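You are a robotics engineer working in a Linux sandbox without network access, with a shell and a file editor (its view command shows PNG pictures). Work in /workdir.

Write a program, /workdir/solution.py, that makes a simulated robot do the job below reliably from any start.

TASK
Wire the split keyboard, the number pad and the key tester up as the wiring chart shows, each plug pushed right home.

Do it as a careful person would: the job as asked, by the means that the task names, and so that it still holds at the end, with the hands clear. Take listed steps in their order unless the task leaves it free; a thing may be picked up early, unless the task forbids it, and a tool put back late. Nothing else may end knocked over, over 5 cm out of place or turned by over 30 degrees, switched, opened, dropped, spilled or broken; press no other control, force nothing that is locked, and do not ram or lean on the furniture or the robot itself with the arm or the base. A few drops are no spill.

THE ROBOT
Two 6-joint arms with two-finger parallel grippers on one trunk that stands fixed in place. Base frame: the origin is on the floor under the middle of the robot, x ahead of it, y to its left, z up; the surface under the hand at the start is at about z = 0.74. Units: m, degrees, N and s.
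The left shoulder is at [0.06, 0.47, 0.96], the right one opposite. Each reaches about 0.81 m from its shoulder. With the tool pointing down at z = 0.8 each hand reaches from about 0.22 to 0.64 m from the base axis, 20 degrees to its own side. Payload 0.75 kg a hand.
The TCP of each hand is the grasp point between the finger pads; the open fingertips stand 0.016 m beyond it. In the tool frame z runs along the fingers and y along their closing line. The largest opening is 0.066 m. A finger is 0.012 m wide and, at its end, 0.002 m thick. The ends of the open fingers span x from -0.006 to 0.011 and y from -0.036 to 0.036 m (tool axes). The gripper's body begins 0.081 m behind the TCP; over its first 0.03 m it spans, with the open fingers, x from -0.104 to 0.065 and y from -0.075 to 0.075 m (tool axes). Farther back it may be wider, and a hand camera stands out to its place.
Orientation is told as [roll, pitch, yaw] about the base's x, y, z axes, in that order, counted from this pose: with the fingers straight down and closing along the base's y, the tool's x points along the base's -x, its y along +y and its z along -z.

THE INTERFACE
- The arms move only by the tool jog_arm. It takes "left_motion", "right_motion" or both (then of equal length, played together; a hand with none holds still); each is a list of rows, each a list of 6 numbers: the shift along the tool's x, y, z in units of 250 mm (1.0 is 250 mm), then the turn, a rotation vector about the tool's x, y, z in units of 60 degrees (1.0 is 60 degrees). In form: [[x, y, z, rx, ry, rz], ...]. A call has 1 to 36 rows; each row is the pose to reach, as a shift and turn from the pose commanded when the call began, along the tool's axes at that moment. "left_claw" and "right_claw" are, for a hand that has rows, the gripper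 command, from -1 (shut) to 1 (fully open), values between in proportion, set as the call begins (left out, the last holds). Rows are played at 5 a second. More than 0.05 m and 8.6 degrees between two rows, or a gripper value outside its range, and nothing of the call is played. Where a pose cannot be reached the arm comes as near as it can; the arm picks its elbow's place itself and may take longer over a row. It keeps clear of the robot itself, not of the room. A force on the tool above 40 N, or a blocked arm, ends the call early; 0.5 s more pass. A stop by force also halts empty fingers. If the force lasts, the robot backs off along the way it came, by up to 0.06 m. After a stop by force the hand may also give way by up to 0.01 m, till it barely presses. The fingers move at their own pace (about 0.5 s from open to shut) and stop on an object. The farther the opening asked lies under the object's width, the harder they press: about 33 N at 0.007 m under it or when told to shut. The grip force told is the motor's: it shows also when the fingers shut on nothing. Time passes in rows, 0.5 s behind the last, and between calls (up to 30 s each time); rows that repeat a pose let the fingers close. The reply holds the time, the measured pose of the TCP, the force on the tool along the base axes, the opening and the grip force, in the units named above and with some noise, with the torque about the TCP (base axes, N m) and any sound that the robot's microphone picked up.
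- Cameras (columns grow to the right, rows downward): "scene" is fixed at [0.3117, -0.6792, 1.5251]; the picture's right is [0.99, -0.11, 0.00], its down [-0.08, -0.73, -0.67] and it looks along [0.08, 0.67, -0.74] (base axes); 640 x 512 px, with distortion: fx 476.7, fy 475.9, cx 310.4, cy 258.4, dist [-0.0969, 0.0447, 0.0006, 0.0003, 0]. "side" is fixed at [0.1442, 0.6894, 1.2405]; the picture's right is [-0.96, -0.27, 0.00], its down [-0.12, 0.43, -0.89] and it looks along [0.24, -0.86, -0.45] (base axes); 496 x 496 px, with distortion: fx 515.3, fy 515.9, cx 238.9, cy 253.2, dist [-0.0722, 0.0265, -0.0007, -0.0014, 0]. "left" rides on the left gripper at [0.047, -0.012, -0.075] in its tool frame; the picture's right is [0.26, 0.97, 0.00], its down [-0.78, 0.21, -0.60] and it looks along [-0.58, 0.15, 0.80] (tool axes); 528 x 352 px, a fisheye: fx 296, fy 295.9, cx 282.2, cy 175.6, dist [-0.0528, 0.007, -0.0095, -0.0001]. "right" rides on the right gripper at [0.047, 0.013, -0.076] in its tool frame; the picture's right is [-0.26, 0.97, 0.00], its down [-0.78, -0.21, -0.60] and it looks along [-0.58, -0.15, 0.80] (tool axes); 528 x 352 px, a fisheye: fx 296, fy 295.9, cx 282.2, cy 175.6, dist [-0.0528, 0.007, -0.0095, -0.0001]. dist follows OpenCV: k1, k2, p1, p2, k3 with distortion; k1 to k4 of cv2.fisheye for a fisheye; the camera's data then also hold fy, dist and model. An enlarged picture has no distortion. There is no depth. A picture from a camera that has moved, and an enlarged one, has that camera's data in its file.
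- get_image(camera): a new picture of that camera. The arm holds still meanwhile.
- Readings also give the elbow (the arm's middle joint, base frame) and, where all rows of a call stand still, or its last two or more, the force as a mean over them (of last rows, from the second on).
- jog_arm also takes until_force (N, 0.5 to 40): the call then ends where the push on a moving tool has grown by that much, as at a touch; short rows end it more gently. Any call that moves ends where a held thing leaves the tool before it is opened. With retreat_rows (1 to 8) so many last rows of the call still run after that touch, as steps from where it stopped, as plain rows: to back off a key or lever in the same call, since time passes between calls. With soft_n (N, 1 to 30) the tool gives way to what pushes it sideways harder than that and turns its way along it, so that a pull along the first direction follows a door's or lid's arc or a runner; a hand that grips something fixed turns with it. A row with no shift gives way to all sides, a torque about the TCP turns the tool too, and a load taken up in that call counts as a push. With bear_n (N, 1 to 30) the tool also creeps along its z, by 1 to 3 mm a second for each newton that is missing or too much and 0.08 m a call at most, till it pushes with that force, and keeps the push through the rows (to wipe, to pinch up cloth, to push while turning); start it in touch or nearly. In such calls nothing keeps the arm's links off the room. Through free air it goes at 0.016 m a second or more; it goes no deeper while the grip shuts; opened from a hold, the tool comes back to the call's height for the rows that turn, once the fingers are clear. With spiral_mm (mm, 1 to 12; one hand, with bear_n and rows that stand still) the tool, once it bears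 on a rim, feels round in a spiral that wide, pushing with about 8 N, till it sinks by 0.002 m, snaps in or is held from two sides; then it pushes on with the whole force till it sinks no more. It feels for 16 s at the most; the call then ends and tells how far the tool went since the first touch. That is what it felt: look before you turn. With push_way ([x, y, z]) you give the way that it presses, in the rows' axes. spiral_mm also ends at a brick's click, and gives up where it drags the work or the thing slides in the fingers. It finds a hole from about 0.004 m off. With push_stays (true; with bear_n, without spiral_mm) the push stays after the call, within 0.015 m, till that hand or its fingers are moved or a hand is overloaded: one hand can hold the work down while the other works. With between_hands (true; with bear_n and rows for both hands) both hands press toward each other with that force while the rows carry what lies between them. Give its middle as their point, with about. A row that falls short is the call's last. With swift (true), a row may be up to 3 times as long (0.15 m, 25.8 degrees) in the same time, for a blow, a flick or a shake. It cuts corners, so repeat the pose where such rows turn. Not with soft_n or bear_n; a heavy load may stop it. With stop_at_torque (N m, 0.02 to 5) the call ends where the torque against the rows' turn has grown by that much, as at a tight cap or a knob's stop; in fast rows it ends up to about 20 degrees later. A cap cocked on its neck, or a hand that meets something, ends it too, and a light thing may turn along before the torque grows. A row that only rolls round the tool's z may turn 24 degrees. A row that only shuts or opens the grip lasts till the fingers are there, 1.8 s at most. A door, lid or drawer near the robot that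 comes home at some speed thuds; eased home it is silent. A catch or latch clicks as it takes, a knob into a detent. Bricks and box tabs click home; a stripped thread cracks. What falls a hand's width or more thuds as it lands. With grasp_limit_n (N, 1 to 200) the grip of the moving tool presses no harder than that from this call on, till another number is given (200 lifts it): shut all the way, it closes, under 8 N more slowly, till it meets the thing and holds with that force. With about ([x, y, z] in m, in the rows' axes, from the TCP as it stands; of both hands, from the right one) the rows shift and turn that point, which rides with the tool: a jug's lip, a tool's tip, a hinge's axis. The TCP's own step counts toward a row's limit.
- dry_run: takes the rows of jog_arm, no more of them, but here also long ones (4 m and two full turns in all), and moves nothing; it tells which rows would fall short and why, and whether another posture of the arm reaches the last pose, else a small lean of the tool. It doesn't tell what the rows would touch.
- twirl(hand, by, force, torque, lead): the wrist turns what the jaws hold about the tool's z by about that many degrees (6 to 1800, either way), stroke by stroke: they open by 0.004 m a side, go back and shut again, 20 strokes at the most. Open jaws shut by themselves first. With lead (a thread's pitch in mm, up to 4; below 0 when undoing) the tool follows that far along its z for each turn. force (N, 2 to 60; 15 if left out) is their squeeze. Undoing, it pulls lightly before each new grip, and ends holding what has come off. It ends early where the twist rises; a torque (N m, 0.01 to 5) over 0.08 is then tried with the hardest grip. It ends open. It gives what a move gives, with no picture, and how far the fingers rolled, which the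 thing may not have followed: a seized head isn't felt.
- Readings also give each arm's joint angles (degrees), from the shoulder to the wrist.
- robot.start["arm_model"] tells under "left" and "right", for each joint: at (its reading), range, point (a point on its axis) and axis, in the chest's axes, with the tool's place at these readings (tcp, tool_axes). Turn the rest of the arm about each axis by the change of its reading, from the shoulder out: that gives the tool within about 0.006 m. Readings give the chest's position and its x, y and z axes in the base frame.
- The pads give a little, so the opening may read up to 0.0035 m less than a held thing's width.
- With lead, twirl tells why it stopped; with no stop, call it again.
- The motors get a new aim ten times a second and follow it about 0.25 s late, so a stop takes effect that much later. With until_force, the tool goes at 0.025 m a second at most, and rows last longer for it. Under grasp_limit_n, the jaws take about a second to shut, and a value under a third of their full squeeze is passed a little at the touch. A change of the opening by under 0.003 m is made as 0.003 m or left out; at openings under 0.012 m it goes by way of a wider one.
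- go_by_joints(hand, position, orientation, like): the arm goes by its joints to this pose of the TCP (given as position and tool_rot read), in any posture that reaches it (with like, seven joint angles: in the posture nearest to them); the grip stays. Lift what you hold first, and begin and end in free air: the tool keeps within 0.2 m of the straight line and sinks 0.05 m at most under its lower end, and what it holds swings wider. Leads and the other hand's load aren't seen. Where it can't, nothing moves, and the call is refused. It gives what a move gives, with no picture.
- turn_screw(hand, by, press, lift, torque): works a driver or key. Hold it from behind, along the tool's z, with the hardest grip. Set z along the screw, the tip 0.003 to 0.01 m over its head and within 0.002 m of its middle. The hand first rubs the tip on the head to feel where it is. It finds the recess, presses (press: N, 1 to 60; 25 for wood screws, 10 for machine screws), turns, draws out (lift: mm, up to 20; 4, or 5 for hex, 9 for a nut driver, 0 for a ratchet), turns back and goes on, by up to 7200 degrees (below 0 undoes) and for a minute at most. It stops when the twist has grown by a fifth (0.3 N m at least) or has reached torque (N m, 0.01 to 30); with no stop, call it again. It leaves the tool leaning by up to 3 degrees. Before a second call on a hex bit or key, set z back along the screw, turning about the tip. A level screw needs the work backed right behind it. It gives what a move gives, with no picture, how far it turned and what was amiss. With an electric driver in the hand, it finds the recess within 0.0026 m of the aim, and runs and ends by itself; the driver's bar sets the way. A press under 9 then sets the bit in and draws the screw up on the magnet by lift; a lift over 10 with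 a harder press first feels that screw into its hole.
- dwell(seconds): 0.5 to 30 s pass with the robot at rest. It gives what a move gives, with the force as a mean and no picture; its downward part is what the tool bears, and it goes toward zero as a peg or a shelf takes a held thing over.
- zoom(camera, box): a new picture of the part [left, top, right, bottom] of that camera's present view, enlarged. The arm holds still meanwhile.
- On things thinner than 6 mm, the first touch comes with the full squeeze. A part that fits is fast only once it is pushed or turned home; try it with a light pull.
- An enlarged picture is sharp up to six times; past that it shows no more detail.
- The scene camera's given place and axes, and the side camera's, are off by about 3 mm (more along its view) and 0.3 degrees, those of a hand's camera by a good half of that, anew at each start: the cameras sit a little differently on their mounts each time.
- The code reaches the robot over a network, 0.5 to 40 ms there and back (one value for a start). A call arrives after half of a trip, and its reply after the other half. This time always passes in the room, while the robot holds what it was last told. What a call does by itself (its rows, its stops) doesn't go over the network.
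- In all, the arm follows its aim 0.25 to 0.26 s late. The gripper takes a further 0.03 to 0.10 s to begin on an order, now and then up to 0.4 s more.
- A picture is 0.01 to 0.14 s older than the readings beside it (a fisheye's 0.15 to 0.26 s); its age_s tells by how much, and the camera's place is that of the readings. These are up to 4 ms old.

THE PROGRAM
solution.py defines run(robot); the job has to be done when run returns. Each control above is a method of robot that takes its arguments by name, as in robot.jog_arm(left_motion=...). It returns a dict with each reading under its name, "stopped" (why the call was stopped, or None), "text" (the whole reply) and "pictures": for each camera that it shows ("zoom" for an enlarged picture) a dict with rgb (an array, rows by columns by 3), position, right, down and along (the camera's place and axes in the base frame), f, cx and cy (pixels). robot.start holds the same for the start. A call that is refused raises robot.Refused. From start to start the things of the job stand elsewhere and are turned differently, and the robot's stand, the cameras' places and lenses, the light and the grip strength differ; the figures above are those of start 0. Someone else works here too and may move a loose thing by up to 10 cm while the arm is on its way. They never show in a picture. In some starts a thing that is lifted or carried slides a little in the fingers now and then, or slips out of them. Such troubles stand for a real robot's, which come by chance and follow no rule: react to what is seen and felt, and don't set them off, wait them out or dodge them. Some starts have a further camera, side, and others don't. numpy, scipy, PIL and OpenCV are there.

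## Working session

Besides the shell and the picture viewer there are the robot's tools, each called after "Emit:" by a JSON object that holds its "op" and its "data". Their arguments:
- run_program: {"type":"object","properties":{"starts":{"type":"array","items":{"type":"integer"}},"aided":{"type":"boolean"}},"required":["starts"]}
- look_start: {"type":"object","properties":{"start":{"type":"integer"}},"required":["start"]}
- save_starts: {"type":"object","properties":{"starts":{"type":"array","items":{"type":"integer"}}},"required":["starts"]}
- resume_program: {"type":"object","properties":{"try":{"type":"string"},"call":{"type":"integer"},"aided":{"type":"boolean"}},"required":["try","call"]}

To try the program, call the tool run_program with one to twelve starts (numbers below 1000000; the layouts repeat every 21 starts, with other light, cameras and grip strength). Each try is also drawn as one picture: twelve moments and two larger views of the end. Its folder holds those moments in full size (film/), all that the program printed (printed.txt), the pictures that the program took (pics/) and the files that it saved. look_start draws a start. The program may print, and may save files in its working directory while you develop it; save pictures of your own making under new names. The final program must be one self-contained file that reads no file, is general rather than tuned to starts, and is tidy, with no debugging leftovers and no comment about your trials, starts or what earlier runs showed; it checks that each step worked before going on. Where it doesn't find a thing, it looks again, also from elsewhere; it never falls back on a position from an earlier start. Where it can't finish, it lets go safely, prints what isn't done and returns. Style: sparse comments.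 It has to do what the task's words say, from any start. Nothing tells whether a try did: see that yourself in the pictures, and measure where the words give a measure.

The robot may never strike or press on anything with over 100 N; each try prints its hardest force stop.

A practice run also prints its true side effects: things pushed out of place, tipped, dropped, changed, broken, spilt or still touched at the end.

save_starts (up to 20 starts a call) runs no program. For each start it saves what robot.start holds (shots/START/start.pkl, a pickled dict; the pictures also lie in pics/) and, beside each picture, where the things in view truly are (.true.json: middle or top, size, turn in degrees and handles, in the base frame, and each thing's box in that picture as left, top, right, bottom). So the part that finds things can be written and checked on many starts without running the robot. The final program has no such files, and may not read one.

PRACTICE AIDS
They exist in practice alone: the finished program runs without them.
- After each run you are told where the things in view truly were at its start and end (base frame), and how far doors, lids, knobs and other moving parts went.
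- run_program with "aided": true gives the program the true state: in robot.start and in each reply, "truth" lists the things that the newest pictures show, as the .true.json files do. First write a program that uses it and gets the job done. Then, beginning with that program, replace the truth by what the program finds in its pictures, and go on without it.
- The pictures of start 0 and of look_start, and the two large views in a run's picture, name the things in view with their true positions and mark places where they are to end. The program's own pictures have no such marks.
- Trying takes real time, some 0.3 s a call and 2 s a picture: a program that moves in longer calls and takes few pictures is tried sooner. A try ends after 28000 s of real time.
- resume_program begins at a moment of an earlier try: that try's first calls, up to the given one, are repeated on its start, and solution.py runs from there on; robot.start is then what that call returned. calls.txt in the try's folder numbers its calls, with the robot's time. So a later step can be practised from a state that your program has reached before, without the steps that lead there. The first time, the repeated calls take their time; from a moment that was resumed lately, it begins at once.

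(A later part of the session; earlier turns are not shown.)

View /workdir/work/scenes0.jpg

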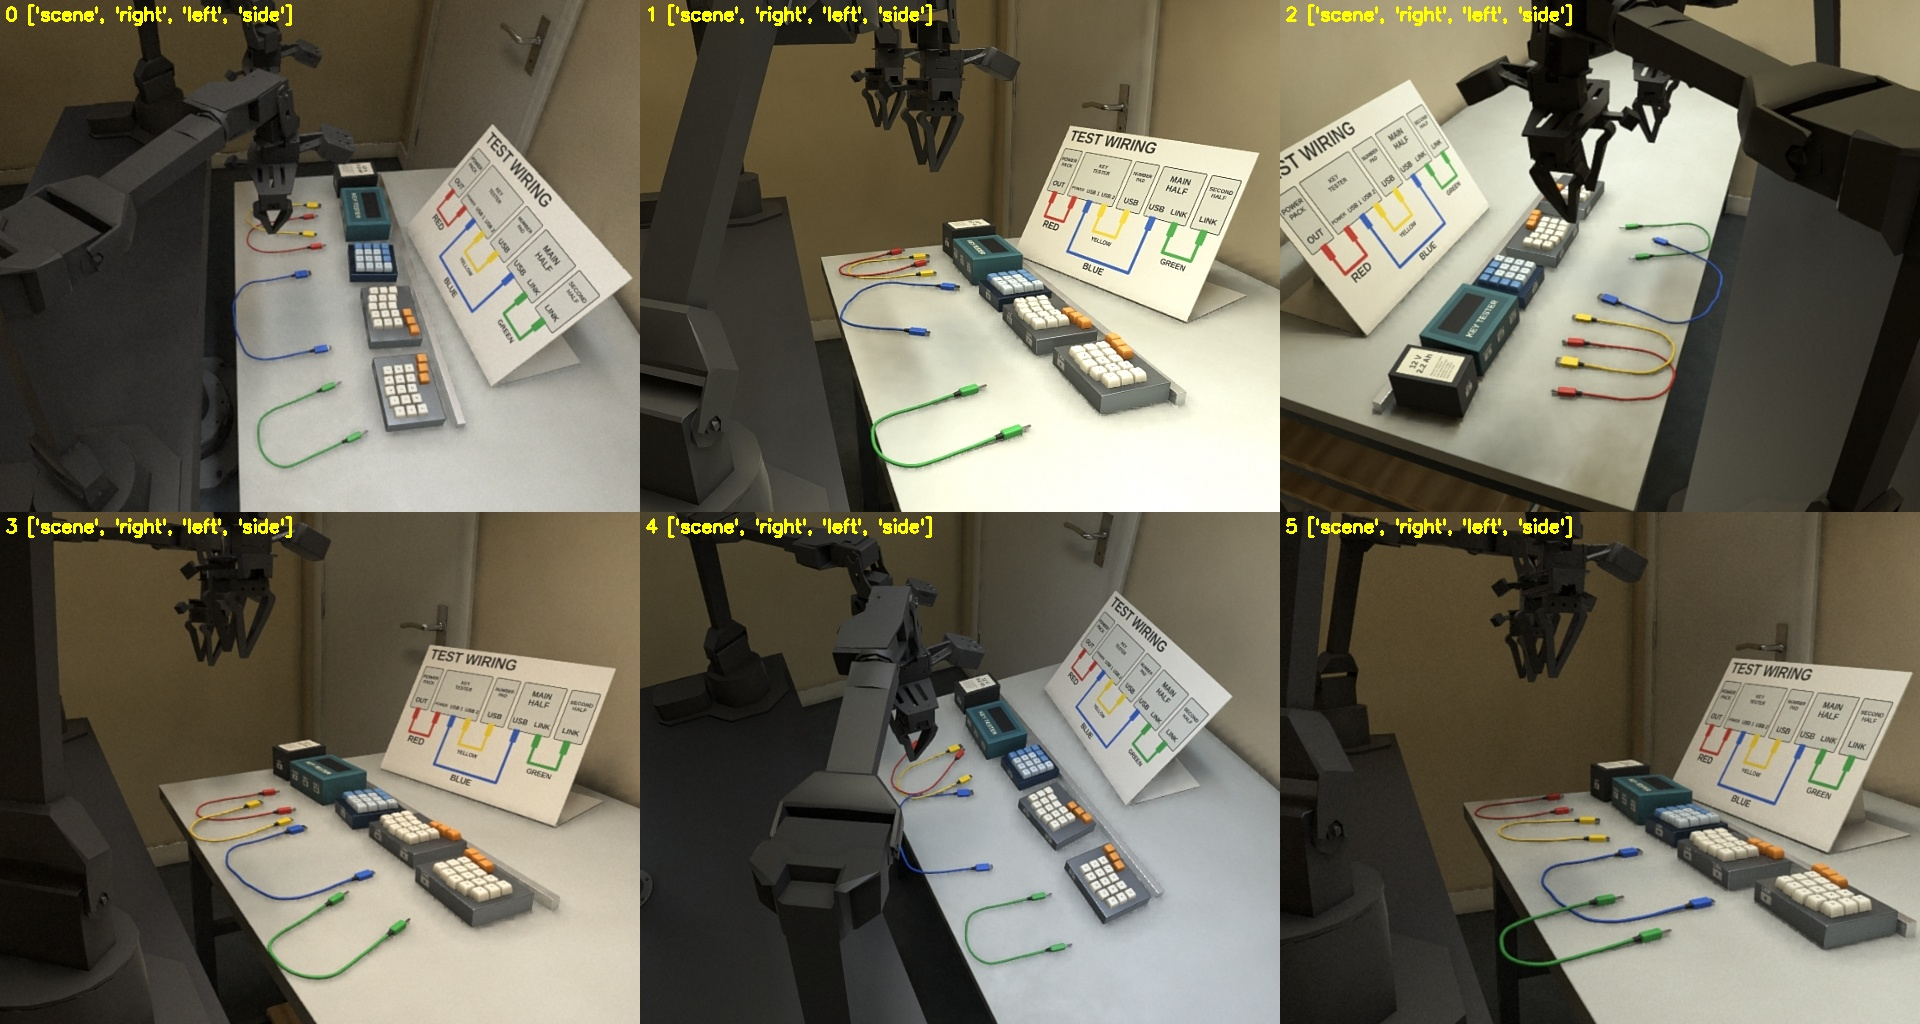

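View /workdir/work/scenes1.jpg

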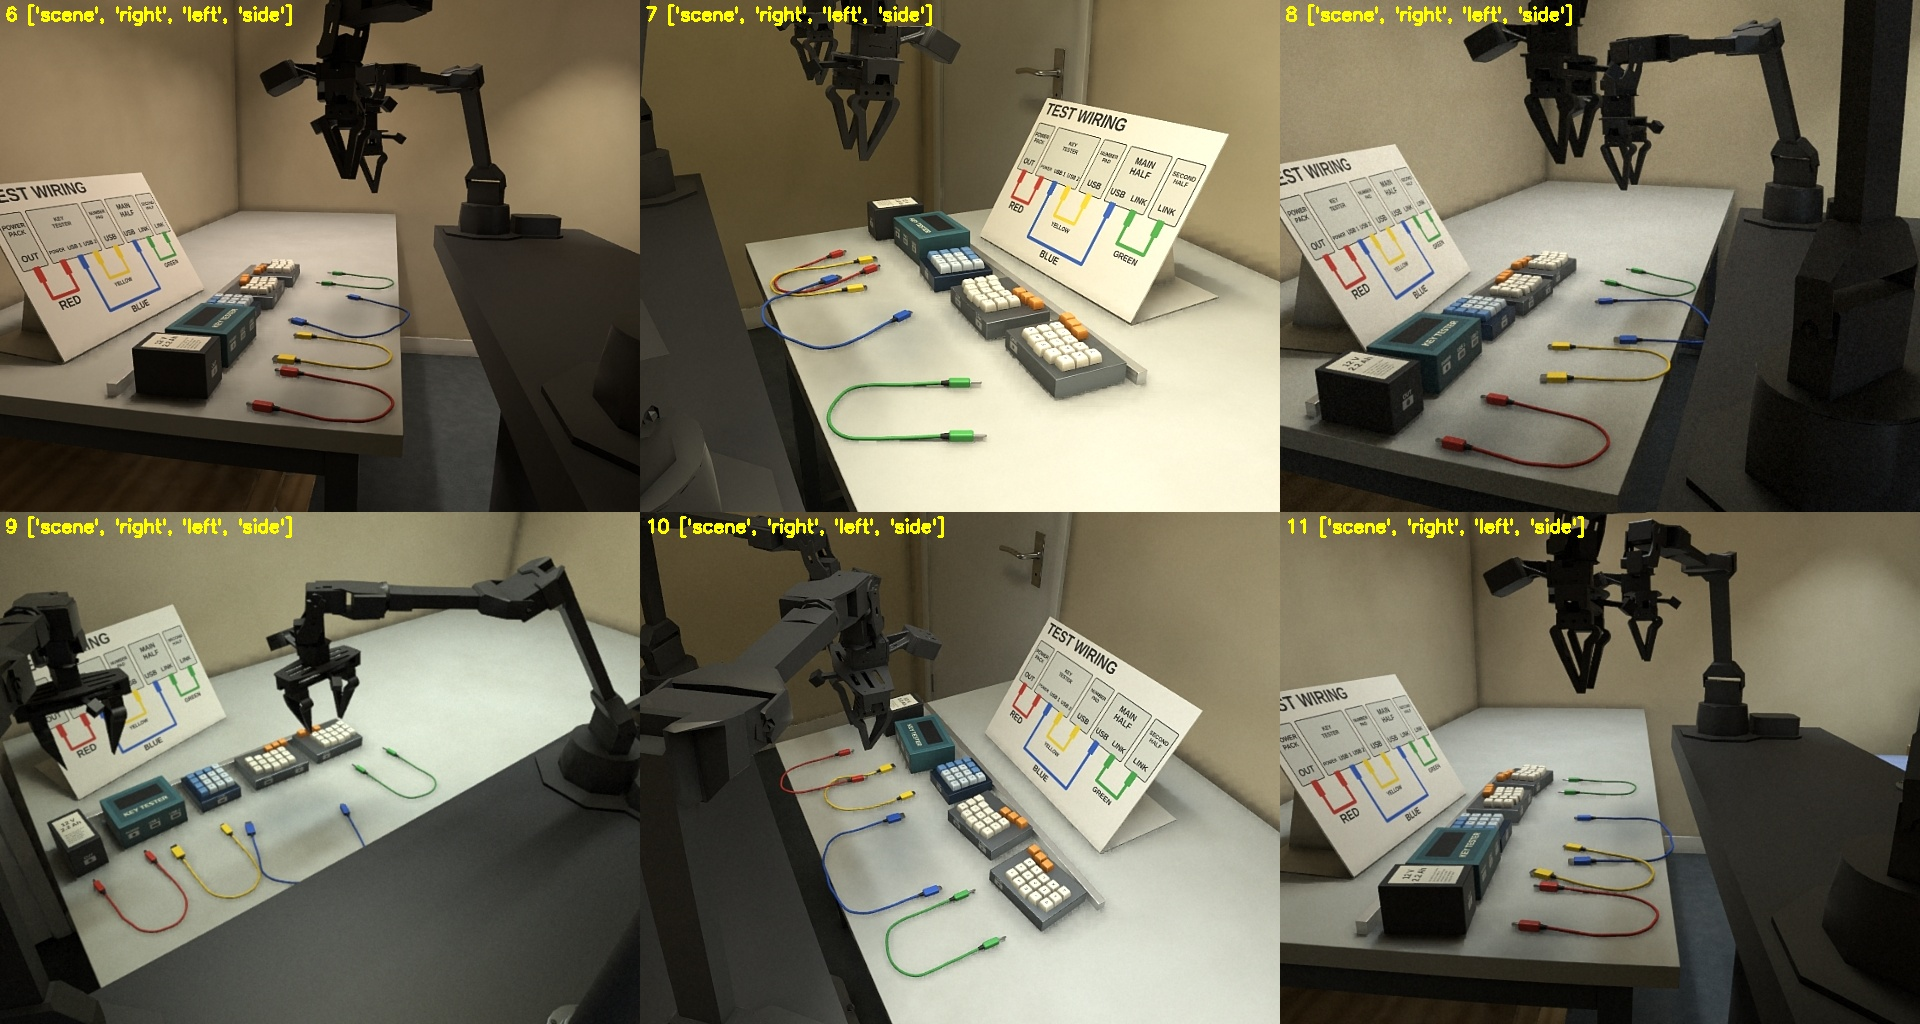

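View /workdir/work/scenes2.jpg

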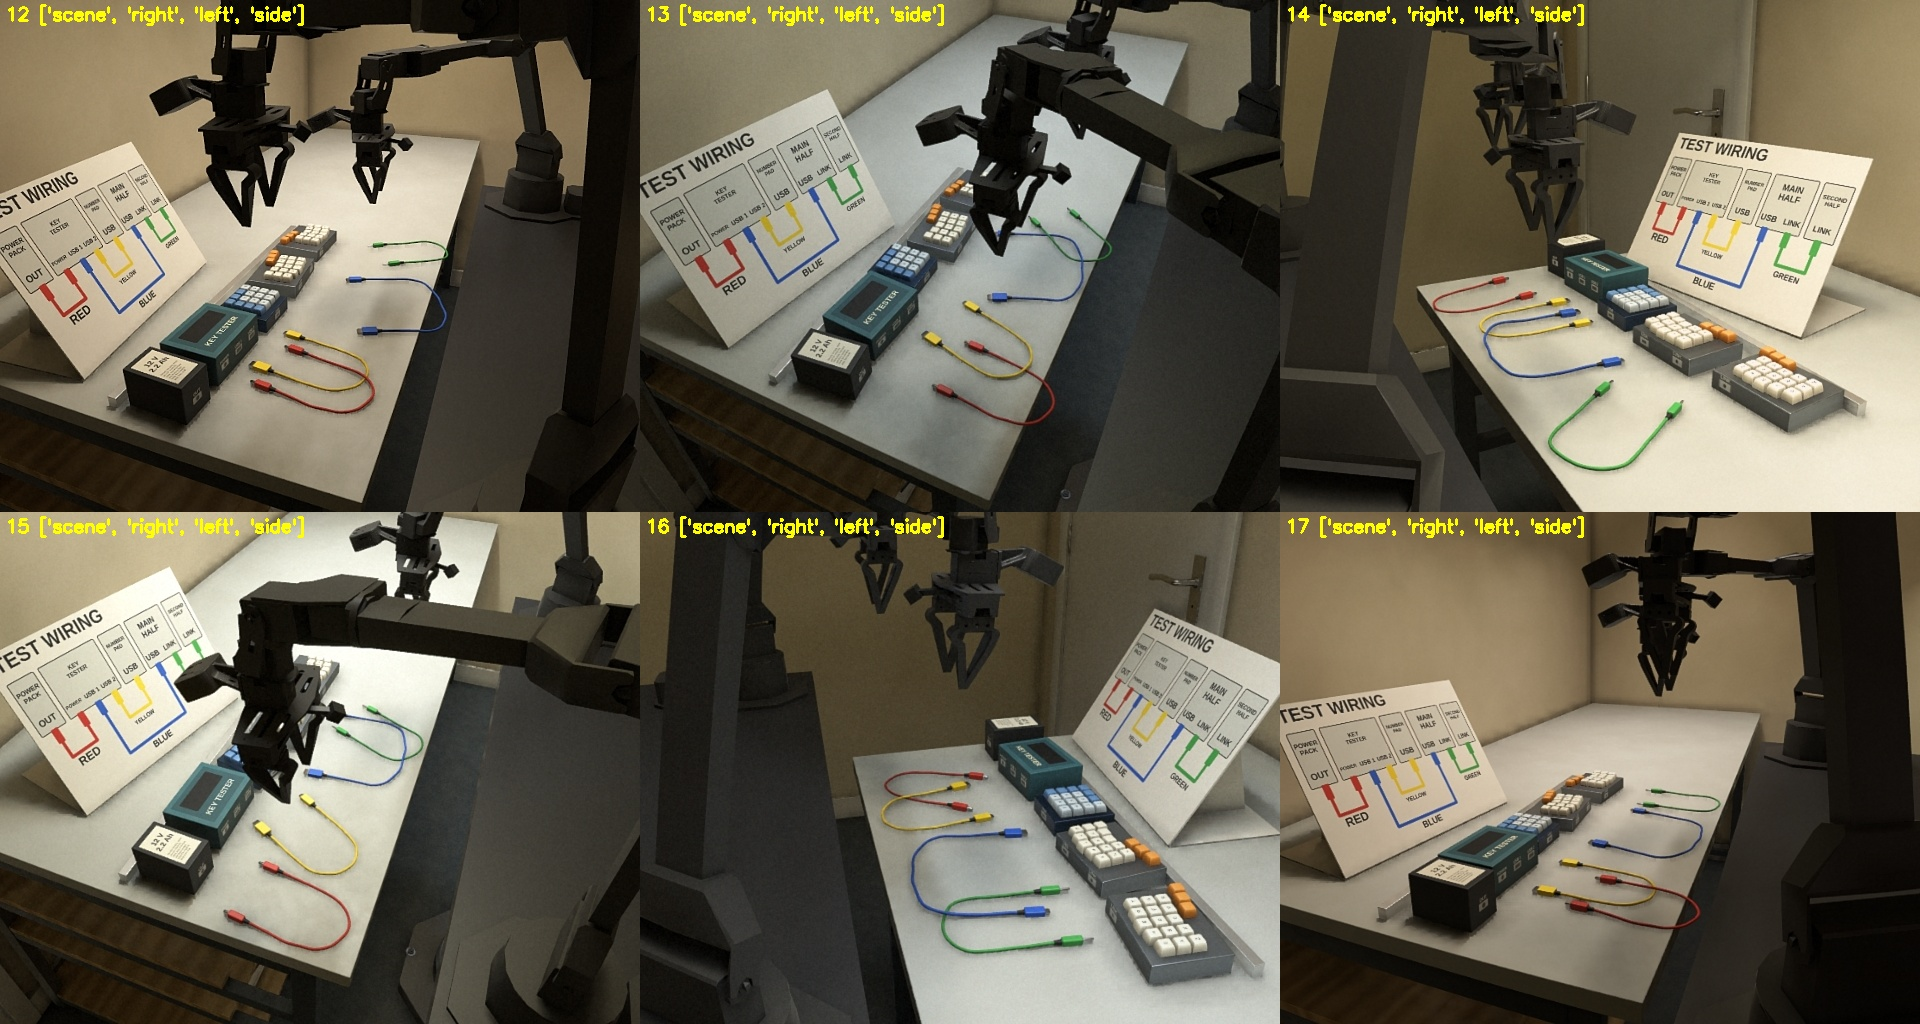

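```bash
cd /workdir; cat > work/t.py <<'E'
import json,glob,pickle
for i in range(21):
    th={}
    for f in glob.glob(f'shots/{i}/pics/*.true.json'):
        for t in json.load(open(f))['things']:
            th[(t['name'],tuple(t['centre']))]=t
    s=pickle.load(open(f'shots/{i}/start.pkl','rb'))
    print('--',i,s['chest position'],list(s['pictures']),s['pictures']['scene']['position'],s['pictures']['scene']['rgb'].shape,s['pictures']['left']['rgb'].shape,s['pictures']['left']['f'],s['pictures']['left'].get('model'))
    print('  ',' | '.join(f"{k[0][:6]} {t['centre'][0]:.3f},{t['centre'][1]:.3f},{t['yaw']+90:.0f}" for k,t in sorted(th.items(),key=lambda a:-a[1]['centre'][1]) if 'plug' not in k[0] and 'yaw' in t))
    print('  ',' | '.join(f"{k[0][:1]}{t['size'][0]*1000:.0f} {t['centre'][0]:.3f},{t['centre'][1]:.3f},{t['yaw']+90:.0f}" for k,t in sorted(th.items(),key=lambda a:-a[1]['centre'][1]) if 'plug' in k[0]))
names=set()
for f in glob.glob(f'shots/*/pics/*.true.json'):
    for t in json.load(open(f))['things']:
        names.add((t['name'],str(t.get('size')),str(t.get('foot_top_z')),str(sorted(t.keys()))))
for n in sorted(names): print(n)
E
python3 work/t.py
python3 - <<'E'
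import pickle,cv2,numpy as np
ims=[]
for i in [0,1,2,3,5,7]:
    s=pickle.load(open(f'/workdir/shots/{i}/start.pkl','rb'))
    ims.append(np.vstack([cv2.resize(s['pictures'][c]['rgb'][:,:,::-1],(528,352)) for c in ('left','right')]))
cv2.imwrite('/workdir/work/hands.jpg',np.vstack([np.hstack(ims[:3]),np.hstack(ims[3:])]))
E
```

```text
-- 0 [-0.0, 0.0001, 0.9601] ['scene', 'right', 'left', 'side'] [ 0.3117 -0.6792  1.5251] (512, 640, 3) (352, 528, 3) 296.0 fisheye
   power  0.538,0.249,1 | key te 0.538,0.128,-3 | number 0.528,-0.015,-6 | main k 0.535,-0.157,-3
   y16 0.424,0.196,-12 | r11 0.410,0.156,3 | y13 0.402,0.099,-12 | r11 0.416,0.056,3 | b16 0.374,-0.021,5 | b13 0.391,-0.210,6 | g10 0.396,-0.289,17 | g10 0.426,-0.384,17
-- 1 [-0.0, 0.0001, 0.96] ['scene', 'right', 'left', 'side'] [ 0.1414 -0.7993  1.158 ] (512, 640, 3) (352, 528, 3) 296.0 fisheye
   power  0.544,0.345,4 | key te 0.538,0.223,-1 | number 0.537,0.079,3 | main k 0.536,-0.056,0
   r11 0.391,0.384,17 | y16 0.432,0.341,-6 | r11 0.423,0.296,18 | y13 0.420,0.241,-4 | b16 0.441,0.163,-31 | b13 0.341,0.002,-31 | g10 0.365,-0.182,10 | g10 0.383,-0.280,10
-- 2 [0.0001, -0.0, 0.9599] ['scene', 'right', 'left', 'side'] [0.1665 0.7175 1.3726] (512, 640, 3) (352, 528, 3) 296.0 fisheye
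   power  0.541,0.289,6 | key te 0.546,0.171,-1 | number 0.548,0.036,0 | main k 0.541,-0.107,0
   r11 0.370,0.225,12 | y16 0.386,0.169,7 | r11 0.391,0.127,12 | y13 0.397,0.070,7 | b16 0.371,0.012,-10 | g10 0.352,-0.124,29 | b13 0.327,-0.186,-19 | g10 0.397,-0.217,27
-- 3 [-0.0, 0.0001, 0.9599] ['scene', 'right', 'left', 'side'] [ 0.0768 -0.8531  1.16  ] (512, 640, 3) (352, 528, 3) 296.0 fisheye
   power  0.576,0.254,8 | key te 0.582,0.132,5 | number 0.591,-0.018,-7 | main k 0.598,-0.153,0
   r11 0.471,0.165,-5 | y16 0.421,0.122,16 | r11 0.462,0.066,-5 | y13 0.441,0.022,14 | b16 0.447,-0.017,8 | b13 0.471,-0.204,8 | g10 0.408,-0.245,22 | g10 0.445,-0.338,22
-- 4 [-0.0, -0.0001, 0.96] ['scene', 'right', 'left', 'side'] [ 0.1246 -0.5847  1.5576] (512, 640, 3) (352, 528, 3) 296.0 fisheye
   power  0.598,0.300,0 | key te 0.581,0.167,-3 | number 0.598,0.036,0 | main k 0.579,-0.103,5
   r11 0.395,0.218,33 | y16 0.473,0.168,5 | r11 0.477,0.145,34 | y13 0.453,0.071,10 | b16 0.435,0.037,-19 | b13 0.387,-0.146,-18 | g10 0.455,-0.245,-12 | g10 0.435,-0.343,-12
-- 5 [0.0002, 0.0, 0.96] ['scene', 'right', 'left', 'side'] [ 0.122  -0.8478  1.0665] (512, 640, 3) (352, 528, 3) 296.0 fisheye
   power  0.579,0.255,6 | key te 0.587,0.132,-2 | number 0.587,-0.002,5 | main k 0.581,-0.145,2
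   r11 0.451,0.278,3 | r11 0.438,0.184,1 | y16 0.463,0.118,-20 | y13 0.446,0.026,-19 | b16 0.467,-0.049,4 | g10 0.378,-0.193,8 | b13 0.479,-0.238,4 | g10 0.392,-0.292,7
-- 6 [0.0002, -0.0001, 0.9597] ['scene', 'right', 'left', 'side'] [0.3025 0.8651 1.0564] (512, 640, 3) (352, 528, 3) 296.0 fisheye
   power  0.579,0.300,1 | key te 0.579,0.167,-3 | number 0.598,0.036,0 | main k 0.583,-0.099,2
   r11 0.453,0.338,-7 | r11 0.441,0.239,-7 | y16 0.454,0.196,-6 | y13 0.443,0.096,-6 | b16 0.466,0.030,-28 | b13 0.377,-0.136,-28 | g10 0.452,-0.235,-8 | g10 0.438,-0.334,-8
-- 7 [-0.0001, -0.0002, 0.9599] ['scene', 'right', 'left', 'side'] [ 0.1316 -0.8149  1.1577] (512, 640, 3) (352, 528, 3) 296.0 fisheye
   power  0.522,0.294,-3 | key te 0.548,0.175,0 | number 0.535,0.041,-6 | main k 0.537,-0.105,-3
   r11 0.380,0.222,20 | y16 0.420,0.175,0 | r11 0.414,0.128,20 | b16 0.339,0.116,21 | y13 0.368,0.067,-7 | b13 0.402,-0.056,24 | g10 0.407,-0.250,-24 | g10 0.365,-0.341,-24
-- 8 [-0.0001, 0.0, 0.9601] ['scene', 'right', 'left', 'side'] [0.1259 0.8686 1.0959] (512, 640, 3) (352, 528, 3) 296.0 fisheye
   key te 0.542,0.236,2 | number 0.548,0.086,0 | main k 0.540,-0.046,-2 | second 0.544,-0.200,-2
   r11 0.416,0.394,-2 | r11 0.413,0.294,-2 | y16 0.365,0.216,16 | y13 0.391,0.121,13 | b16 0.304,0.069,15 | b13 0.380,-0.088,26 | g10 0.400,-0.191,-18 | g10 0.369,-0.286,-18
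-- 9 [0.0, -0.0001, 0.96] ['scene', 'right', 'left', 'side'] [-0.2447  0.3996  1.409 ] (512, 640, 3) (352, 528, 3) 296.0 fisheye
   power  0.523,0.360,6 | key te 0.543,0.229,2 | number 0.548,0.086,0 | main k 0.543,-0.058,-3
   r11 0.427,0.359,9 | r11 0.443,0.261,9 | y16 0.425,0.216,2 | y13 0.427,0.116,2 | b16 0.402,0.079,-19 | b13 0.341,-0.100,-19 | g10 0.428,-0.211,6 | g10 0.437,-0.310,6
-- 10 [0.0, -0.0001, 0.9601] ['scene', 'right', 'left', 'side'] [ 0.1663 -0.7158  1.4363] (512, 640, 3) (352, 528, 3) 296.0 fisheye
   power  0.522,0.248,2 | key te 0.529,0.123,-8 | number 0.548,-0.014,0 | main k 0.537,-0.148,9
   r11 0.367,0.200,-3 | y16 0.429,0.106,3 | r11 0.363,0.099,-6 | y13 0.433,0.006,3 | b16 0.387,-0.043,-3 | b13 0.374,-0.232,-3 | g10 0.419,-0.264,-1 | g10 0.417,-0.364,-1
-- 11 [0.0, 0.0, 0.9599] ['scene', 'right', 'left', 'side'] [0.2891 0.8422 1.0822] (512, 640, 3) (352, 528, 3) 296.0 fisheye
   power  0.533,0.305,5 | key te 0.539,0.187,3 | number 0.547,0.056,2 | main k 0.548,-0.103,0
   r11 0.409,0.309,-4 | r11 0.401,0.209,-4 | y16 0.415,0.169,-22 | b16 0.363,0.120,7 | y13 0.381,0.070,-18 | b13 0.377,-0.072,5 | g10 0.427,-0.229,2 | g10 0.430,-0.329,2
-- 12 [-0.0001, -0.0, 0.9598] ['scene', 'right', 'left', 'side'] [0.1479 0.7588 1.2446] (512, 640, 3) (352, 528, 3) 296.0 fisheye
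   power  0.535,0.302,-3 | key te 0.535,0.182,-2 | number 0.528,0.049,-2 | main k 0.531,-0.093,4
   r11 0.425,0.225,-7 | y16 0.445,0.186,-7 | r11 0.412,0.126,-8 | y13 0.430,0.087,-7 | b16 0.314,0.029,24 | b13 0.389,-0.144,24 | g10 0.332,-0.242,34 | g10 0.388,-0.325,34
-- 13 [-0.0, 0.0001, 0.9601] ['scene', 'right', 'left', 'side'] [0.1769 0.734  1.4275] (512, 640, 3) (352, 528, 3) 296.0 fisheye
   power  0.576,0.338,6 | key te 0.581,0.217,-5 | main k 0.582,-0.048,4 | second 0.586,-0.207,-3
   r11 0.410,0.290,-4 | y16 0.474,0.205,-15 | r11 0.403,0.190,-4 | y13 0.446,0.109,-15 | b16 0.413,0.066,24 | b13 0.474,-0.112,23 | g10 0.432,-0.176,-38 | g10 0.366,-0.242,-36
-- 14 [-0.0001, 0.0001, 0.9601] ['scene', 'right', 'left', 'side'] [ 0.064  -0.7164  1.1496] (512, 640, 3) (352, 528, 3) 296.0 fisheye
   power  0.591,0.355,7 | key te 0.589,0.232,5 | number 0.573,0.096,1 | main k 0.571,-0.045,4
   r11 0.429,0.361,9 | r11 0.445,0.262,9 | y16 0.483,0.210,-2 | b16 0.477,0.158,-6 | y13 0.478,0.110,-2 | b13 0.454,-0.030,-6 | g10 0.410,-0.091,31 | g10 0.461,-0.176,31
-- 15 [0.0001, -0.0, 0.96] ['scene', 'right', 'left', 'side'] [0.2153 0.81   1.4363] (512, 640, 3) (352, 528, 3) 296.0 fisheye
   power  0.589,0.393,-3 | key te 0.593,0.267,0 | main k 0.570,-0.005,1 | second 0.580,-0.174,-1
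   r11 0.465,0.437,-7 | r11 0.453,0.338,-7 | y16 0.497,0.269,-28 | y13 0.450,0.181,-27 | b16 0.461,0.111,6 | g10 0.456,-0.025,-22 | b13 0.480,-0.078,6 | g10 0.419,-0.118,-22
-- 16 [0.0002, -0.0001, 0.9599] ['scene', 'right', 'left', 'side'] [ 0.1541 -0.81    1.2441] (512, 640, 3) (352, 528, 3) 296.0 fisheye
   key te 0.542,0.126,6 | number 0.548,-0.014,0 | main k 0.543,-0.147,5 | second 0.537,-0.309,-5
   r11 0.440,0.165,-28 | y16 0.399,0.136,11 | r11 0.383,0.062,-36 | y13 0.407,0.021,6 | b16 0.440,-0.036,-11 | g10 0.443,-0.186,-7 | b13 0.404,-0.221,-11 | g10 0.431,-0.285,-7
-- 17 [-0.0001, -0.0001, 0.96] ['scene', 'right', 'left', 'side'] [0.1198 0.7622 1.1279] (512, 640, 3) (352, 528, 3) 296.0 fisheye
   key te 0.537,0.121,-3 | number 0.548,-0.014,0 | main k 0.539,-0.146,5 | second 0.531,-0.322,-4
   r11 0.367,0.166,-2 | y16 0.429,0.142,3 | r11 0.356,0.077,0 | y13 0.433,0.042,2 | b16 0.415,-0.049,-6 | b13 0.395,-0.237,-6 | g10 0.389,-0.279,5 | g10 0.397,-0.379,5
-- 18 [0.0001, 0.0, 0.9599] ['scene', 'right', 'left', 'side'] [0.3464 0.7132 1.385 ] (512, 640, 3) (352, 528, 3) 296.0 fisheye
   power  0.548,0.250,0 | key te 0.531,0.129,3 | number 0.544,-0.017,6 | main k 0.548,-0.153,0
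   r11 0.385,0.159,-24 | y16 0.410,0.120,2 | r11 0.329,0.062,-32 | y13 0.412,0.020,2 | b16 0.397,-0.033,1 | b13 0.399,-0.222,1 | g10 0.425,-0.281,4 | g10 0.433,-0.381,4
-- 19 [-0.0001, -0.0, 0.96] ['scene', 'right', 'left', 'side'] [0.2369 0.7863 1.1749] (512, 640, 3) (352, 528, 3) 296.0 fisheye
   power  0.548,0.250,0 | number 0.536,-0.026,5 | main k 0.523,-0.163,-4 | second 0.529,-0.312,-1
   r11 0.416,0.257,19 | y16 0.395,0.214,-16 | r11 0.448,0.162,18 | y13 0.360,0.119,-17 | b16 0.425,0.086,-1 | b13 0.421,-0.103,-1 | g10 0.409,-0.155,7 | g10 0.422,-0.254,7
-- 20 [-0.0, -0.0001, 0.96] ['scene', 'right', 'left', 'side'] [0.314  0.7911 1.0565] (512, 640, 3) (352, 528, 3) 296.0 fisheye
   power  0.590,0.245,-3 | key te 0.577,0.120,-1 | number 0.575,-0.013,-1 | main k 0.598,-0.153,0
   r11 0.416,0.159,17 | y16 0.475,0.113,2 | r11 0.446,0.063,16 | y13 0.475,0.014,0 | b16 0.500,-0.083,0 | g10 0.444,-0.157,-23 | g10 0.405,-0.250,-22 | b13 0.501,-0.273,1
('blue cable', 'None', 'None', "['box', 'centre', 'corners', 'name', 'top_z']")
('blue plug', '[0.013, 0.008, 0.042]', '[0.74, 0.748]', "['box', 'centre', 'foot_top_z', 'name', 'size', 'tilt', 'yaw']")
('blue plug', '[0.013, 0.008, 0.042]', '[0.74, 0.748]', "['centre', 'foot_top_z', 'name', 'size', 'tilt', 'yaw']")
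('blue plug', '[0.013, 0.008, 0.042]', '[0.74, 0.75]', "['box', 'centre', 'foot_top_z', 'name', 'size', 'tilt', 'yaw']")
('blue plug', '[0.016, 0.009, 0.044]', '[0.74, 0.749]', "['box', 'centre', 'foot_top_z', 'name', 'size', 'tilt', 'yaw']")
('blue plug', '[0.016, 0.009, 0.044]', '[0.74, 0.749]', "['centre', 'foot_top_z', 'name', 'size', 'tilt', 'yaw']")
('blue plug', '[0.016, 0.009, 0.044]', '[0.74, 0.75]', "['box', 'centre', 'foot_top_z', 'name', 'size', 'tilt', 'yaw']")
('green cable', 'None', 'None', "['box', 'centre', 'corners', 'name', 'top_z']")
('green cable', 'None', 'None', "['centre', 'corners', 'name', 'top_z']")
('green plug', '[0.01, 0.01, 0.049]', '[0.739, 0.751]', "['box', 'centre', 'foot_top_z', 'name', 'size', 'tilt', 'yaw']")
('green plug', '[0.01, 0.01, 0.049]', '[0.739, 0.751]', "['centre', 'foot_top_z', 'name', 'size', 'tilt', 'yaw']")
('green plug', '[0.01, 0.01, 0.049]', '[0.74, 0.75]', "['box', 'centre', 'foot_top_z', 'name', 'size', 'tilt', 'yaw']")
('green plug', '[0.01, 0.01, 0.049]', '[0.74, 0.75]', "['centre', 'foot_top_z', 'name', 'size', 'tilt', 'yaw']")
('key tester', '[0.13, 0.1, 0.055]', '[0.74, 0.795]', "['box', 'centre', 'foot_top_z', 'name', 'size', 'tilt', 'yaw']")
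('key tester', '[0.13, 0.1, 0.055]', '[0.74, 0.795]', "['centre', 'foot_top_z', 'name', 'size', 'tilt', 'yaw']")
('main keyboard half', '[0.13, 0.1, 0.041]', '[0.74, 0.781]', "['box', 'centre', 'foot_top_z', 'name', 'size', 'tilt', 'yaw']")
('main keyboard half', '[0.13, 0.1, 0.041]', '[0.74, 0.781]', "['centre', 'foot_top_z', 'name', 'size', 'tilt', 'yaw']")
('number pad', '[0.088, 0.1, 0.041]', '[0.74, 0.781]', "['box', 'centre', 'foot_top_z', 'name', 'size', 'tilt', 'yaw']")
('number pad', '[0.088, 0.1, 0.041]', '[0.74, 0.781]', "['centre', 'foot_top_z', 'name', 'size', 'tilt', 'yaw']")
('power pack', '[0.06, 0.1, 0.066]', '[0.74, 0.806]', "['box', 'centre', 'foot_top_z', 'name', 'size', 'tilt', 'yaw']")
('power pack', '[0.06, 0.1, 0.066]', '[0.74, 0.806]', "['centre', 'foot_top_z', 'name', 'size', 'tilt', 'yaw']")
('red cable', 'None', 'None', "['box', 'centre', 'corners', 'name', 'top_z']")
('red plug', '[0.011, 0.011, 0.045]', '[0.74, 0.751]', "['box', 'centre', 'foot_top_z', 'name', 'size', 'tilt', 'yaw']")
('red plug', '[0.011, 0.011, 0.045]', '[0.74, 0.751]', "['centre', 'foot_top_z', 'name', 'size', 'tilt', 'yaw']")
('red plug', '[0.011, 0.011, 0.045]', '[0.74, 0.752]', "['box', 'centre', 'foot_top_z', 'name', 'size', 'tilt', 'yaw']")
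('red plug', '[0.011, 0.011, 0.045]', '[0.74, 0.753]', "['box', 'centre', 'foot_top_z', 'name', 'size', 'tilt', 'yaw']")
('second keyboard half', '[0.13, 0.1, 0.041]', '[0.74, 0.781]', "['box', 'centre', 'foot_top_z', 'name', 'size', 'tilt', 'yaw']")
('second keyboard half', '[0.13, 0.1, 0.041]', '[0.74, 0.781]', "['centre', 'foot_top_z', 'name', 'size', 'tilt', 'yaw']")
('yellow cable', 'None', 'None', "['box', 'centre', 'corners', 'name', 'top_z']")
('yellow plug', '[0.013, 0.008, 0.042]', '[0.74, 0.748]', "['box', 'centre', 'foot_top_z', 'name', 'size', 'tilt', 'yaw']")
('yellow plug', '[0.013, 0.008, 0.042]', '[0.74, 0.748]', "['centre', 'foot_top_z', 'name', 'size', 'tilt', 'yaw']")
('yellow plug', '[0.013, 0.008, 0.042]', '[0.74, 0.749]', "['box', 'centre', 'foot_top_z', 'name', 'size', 'tilt', 'yaw']")
('yellow plug', '[0.013, 0.008, 0.042]', '[0.74, 0.749]', "['centre', 'foot_top_z', 'name', 'size', 'tilt', 'yaw']")
('yellow plug', '[0.013, 0.008, 0.042]', '[0.74, 0.75]', "['box', 'centre', 'foot_top_z', 'name', 'size', 'tilt', 'yaw']")
('yellow plug', '[0.016, 0.009, 0.044]', '[0.74, 0.749]', "['box', 'centre', 'foot_top_z', 'name', 'size', 'tilt', 'yaw']")
('yellow plug', '[0.016, 0.009, 0.044]', '[0.74, 0.749]', "['centre', 'foot_top_z', 'name', 'size', 'tilt', 'yaw']")
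('yellow plug', '[0.016, 0.009, 0.044]', '[0.74, 0.75]', "['box', 'centre', 'foot_top_z', 'name', 'size', 'tilt', 'yaw']")
```

View /workdir/work/hands.jpg

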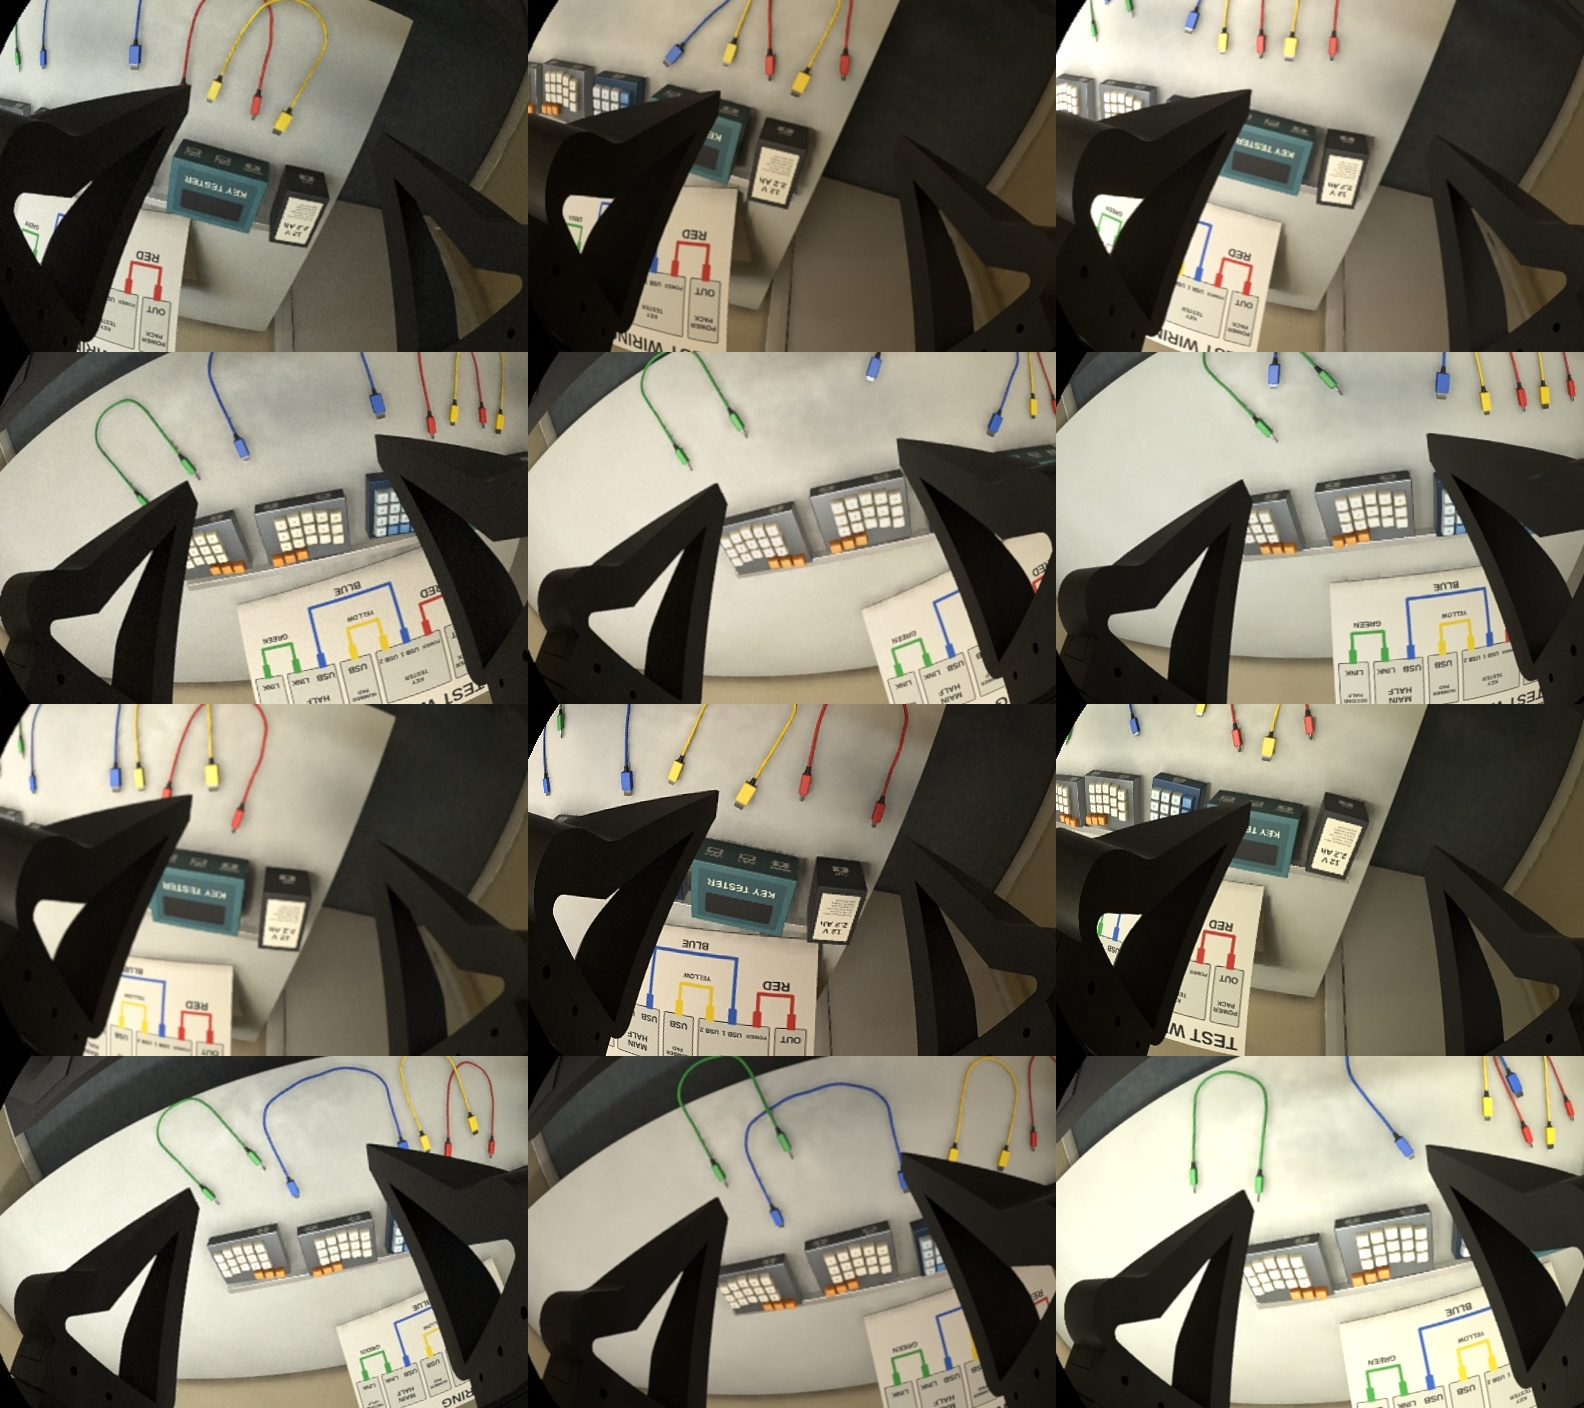

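```bash
cd /workdir; cat > work/base.py <<'E'
import time, pickle
import numpy as np, cv2
from scipy.spatial.transform import Rotation as Rot

DOWN = np.diag([-1.0, 1.0, -1.0])
def rpy(r, p, y):
    return Rot.from_euler('xyz', [r, p, y], degrees=True).as_matrix() @ DOWN
def pose(R, p):
    T = np.eye(4); T[:3, :3] = R; T[:3, 3] = p
    return T
LOG = []
class Bot:
    def __init__(s, robot):
        s.r = robot; s.last = robot.start
        s.cmd = {h: s.read(h) for h in ('left', 'right')}
        s.n = 0
    def read(s, h):
        return pose(rpy(*s.last[h + '_tool_rot']), s.last[h + '_position'])
    def rows(s, h, T, n=None, step=0.04, turn=7.0):
        D = np.linalg.inv(s.cmd[h]) @ T
        rv = Rot.from_matrix(D[:3, :3]).as_rotvec(degrees=True)
        k = max(1, int(np.ceil(np.linalg.norm(D[:3, 3]) / step)), int(np.ceil(np.linalg.norm(rv) / turn)), n or 1)
        return [list(np.r_[D[:3, 3] / 0.25, rv / 60] * (i + 1) / k) for i in range(k)]
    def move(s, h, T, claw=None, n=None, hold=0, **kw):
        rows = s.rows(h, T, n)
        rows += [rows[-1]] * hold
        a = {h + '_motion': rows}
        if claw is not None: a[h + '_claw'] = claw
        t = time.time()
        s.last = s.r.jog_arm(**a, **kw)
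        s.cmd[h] = T.copy()
        s.say(h, t)
        return s.last
    def say(s, h, t):
        l = s.last
        print('%.1f dt%.1f' % (l['time'], time.time() - t), h[0], 'cmd', s.cmd[h][:3, 3].round(4), 'pos', l[h + '_position'], l[h + '_tool_rot'], 'F', l[h + '_contact_force'], 'w', l[h + '_width'], l[h + '_grip_force'], l['stopped'] or '')
    def keep(s, tag, pic, rep):
        d = {k: v for k, v in rep.items() if k not in ('pictures',)}
        pickle.dump((dict(pic), {**{k: v for k, v in s.last.items() if k != 'pictures'}, **d}), open('%03d_%s.pkl' % (s.n, tag), 'wb'))
        s.n += 1
    def pic(s, cam, tag=''):
        t = time.time()
        rep = s.r.get_image(camera=cam)
        p = rep['pictures'][cam]; s.keep(cam + tag, p, rep)
        print('pic', s.n - 1, cam, tag, '%.1f' % (time.time() - t))
        return p
    def zoom(s, cam, box, tag=''):
        t = time.time()
        rep = s.r.zoom(camera=cam, box=[int(b) for b in box])
        p = rep['pictures']['zoom']; s.keep('z' + cam + tag, p, rep)
        print('zoom', s.n - 1, cam, tag, box, p['rgb'].shape, p['f'], p['cx'], p['cy'], '%.1f' % (time.time() - t))
        return p
E
cat work/base.py - > solution.py <<'E'
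def run(robot):
    import os
    print(os.getcwd(), os.listdir('.'), type(robot), [a for a in dir(robot) if not a.startswith('_')])
    b = Bot(robot)
    print(robot.start.get('truth'))
    r = b.move('left', pose(rpy(0, -25, 0), [0.43, 0.17, 0.80]), hold=2)
    print(r['text']); print(r.keys(), type(r['pictures']), list(r['pictures']))
    b.pic('left')
    z = b.zoom('left', [200, 60, 400, 200])
    print({k: v for k, v in z.items() if k != 'rgb'})
    b.zoom('left', [240, 100, 328, 188])
    b.zoom('left', [0, 0, 528, 352])
    b.pic('scene'); b.pic('side')
    b.move('left', pose(rpy(0, -25, 0), [0.43, 0.17, 0.80]), claw=-0.6, hold=4)
    b.pic('left')
    b.move('right', pose(rpy(0, -25, 0), [0.43, -0.16, 0.80]), hold=2)
    b.pic('right')
    b.zoom('right', [160, 60, 400, 220])
    b.move('right', pose(rpy(0, -25, 0), [0.43, -0.16, 0.80]), claw=-0.6, hold=4)
    b.pic('right')
E
```

```text
(no output)
```

Emit:
{"op": "run_program", "data": {"starts": [0], "aided": true}}

```text
start 0: the program ran to its end; ended at 9 s after 14 calls; force stops 0; side effects: none; picture: runs/003_start0/film.png
truly, at the start (base frame, m): red cable middle [0.319, 0.101, 0.743]; red plug middle [0.41, 0.156, 0.745], turned -87.0 degrees; red plug middle [0.416, 0.056, 0.745], turned -87.0 degrees; yellow cable middle [0.321, 0.167, 0.744]; yellow plug middle [0.424, 0.196, 0.744], turned -102.0 degrees; yellow plug middle [0.402, 0.099, 0.744], turned -102.0 degrees; blue cable middle [0.277, -0.125, 0.742]; blue plug middle [0.374, -0.021, 0.744], turned -85.0 degrees; blue plug middle [0.391, -0.21, 0.744], turned -84.0 degrees; green cable middle [0.319, -0.365, 0.743]; green plug middle [0.396, -0.289, 0.745], turned -73.0 degrees; green plug middle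 [0.426, -0.384, 0.745], turned -73.0 degrees; key tester middle [0.538, 0.128, 0.767], turned -93.0 degrees; power pack middle [0.538, 0.249, 0.773], turned -89.0 degrees; main keyboard half middle [0.535, -0.157, 0.761], turned -93.0 degrees; number pad middle [0.528, -0.015, 0.761], turned -96.0 degrees
truly, at the end (base frame, m): red cable middle [0.319, 0.101, 0.743]; red plug middle [0.41, 0.156, 0.745], turned -87.0 degrees; red plug middle [0.416, 0.056, 0.745], turned -87.0 degrees; yellow cable middle [0.321, 0.167, 0.744]; yellow plug middle [0.424, 0.196, 0.744], turned -102.0 degrees; yellow plug middle [0.402, 0.099, 0.744], turned -102.0 degrees; blue cable middle [0.277, -0.125, 0.742]; blue plug middle [0.374, -0.021, 0.744], turned -85.0 degrees; blue plug middle [0.391, -0.21, 0.744], turned -84.0 degrees; green cable middle [0.319, -0.365, 0.743]; green plug middle [0.396, -0.289, 0.745], turned -73.0 degrees; green plug middle [0.426, -0.384, 0.745], turned -73.0 degrees; main keyboard half middle [0.535, -0.157, 0.761], turned -93.0 degrees; key tester middle [0.538, 0.128, 0.767], turned -93.0 degrees; power pack middle [0.538, 0.249, 0.773], turned -89.0 degrees; number pad middle [0.528, -0.015, 0.761], turned -96.0 degrees
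8, -0.015, 0.761], 'size': [0.088, 0.1, 0.041], 'yaw': -96.0, 'tilt': 0, 'foot_top_z': [0.74, 0.781]}]
2.4 dt0.7 l cmd [0.43 0.17 0.8 ] pos [0.4306, 0.166, 0.805] [-0.4, -24.9, 0.0] F [-0.4, 0.5, 0.6] w 0.0659 0.2 
time: 2.4
left_position: [0.4306, 0.166, 0.805]
left_tool_rot: [-0.4, -24.9, 0.0]
left_contact_force: [-0.4, 0.5, 0.6]
left_mean force: [-0.26, 0.38, 0.57]
left_wrist_torque: [0.07, 0.03, -0.02]
left_width: 0.0659
left_grip_force: 0.2
left_joint angles: [46.6, 29.4, 0.0, 104.1, -33.3, 33.2, 72.4]
left_elbow: [0.197, 0.326, 1.1919]
right_position: [0.3232, -0.1434, 1.0372]
right_tool_rot: [-0.9, 0.8, 0.2]
right_contact_force: [-0.6, -0.6, -1.2]
right_mean force: [-0.8, -0.73, -0.59]
right_wrist_torque: [0.01, -0.02, -0.04]
right_width: 0.0659
right_grip_force: 0.2
right_joint angles: [51.1, 12.6, 0.0, 77.9, 0.1, 90.7, 50.9]
right_elbow: [0.1381, -0.374, 1.2399]
left joints allow a turn about the tool's z of: [250.0, -100.0]
chest position: [-0.0, 0.0001, 0.9601]
chest axes: [[1.0, 0.0, 0.0], [0.0, 1.0, 0.0], [0.0, 0.0, 1.0]]
dict_keys(['stopped', 'text', 'time', 'left_position', 'left_tool_rot', 'left_contact_force', 'left_mean force', 'left_wrist_torque', 'left_width', 'left_grip_force', 'left_joint angles', 'left_elbow', 'right_position', 'right_tool_rot', 'right_contact_force', 'right_mean force', 'right_wrist_torque', 'right_width', 'right_grip_force', 'right_joint angles', 'right_elbow', "left joints allow a turn about the tool's z of", 'chest position', 'chest axes', 'truth', 'pictures']) <class 'dict'> []
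pic 0 left  0.6
zoom 1 left  [200, 60, 400, 200] (528, 528, 3) 694.9 212.1 388.1 0.5
{'position': array([0.3571, 0.1535, 0.8537]), 'right': array([-0.229 ,  0.9668, -0.1127]), 'down': array([0.4541, 0.2085, 0.8662]), 'along': array([ 0.861 ,  0.1472, -0.4868]), 'f': 694.9, 'cx': 212.1, 'cy': 388.1, 'age_s': 0.248}
zoom 2 left  [240, 100, 328, 188] (528, 528, 3) 1715.3 252.7 454.4 0.4
zoom 3 left  [0, 0, 528, 352] (528, 528, 3) 123.1 263.8 263.8 0.5
pic 4 scene  0.4
pic 5 side  0.4
4.4 dt0.5 l cmd [0.43 0.17 0.8 ] pos [0.431, 0.1668, 0.804] [0.0, -25.0, -0.2] F [-1.0, 0.4, 0.9] w 0.0129 0.0 
pic 6 left  0.5
6.7 dt0.7 r cmd [ 0.43 -0.16  0.8 ] pos [0.4317, -0.1551, 0.8034] [0.8, -25.4, 0.0] F [0.2, -0.1, 0.1] w 0.0659 0.0 
pic 7 right  0.5
zoom 8 right  [160, 60, 400, 220] (528, 528, 3) 568.6 269.4 345.3 0.5
8.7 dt0.4 r cmd [ 0.43 -0.16  0.8 ] pos [0.4316, -0.1553, 0.8028] [0.9, -25.5, -0.2] F [0.3, 0.7, 0.4] w 0.0129 0.0 
pic 9 right  0.6
```

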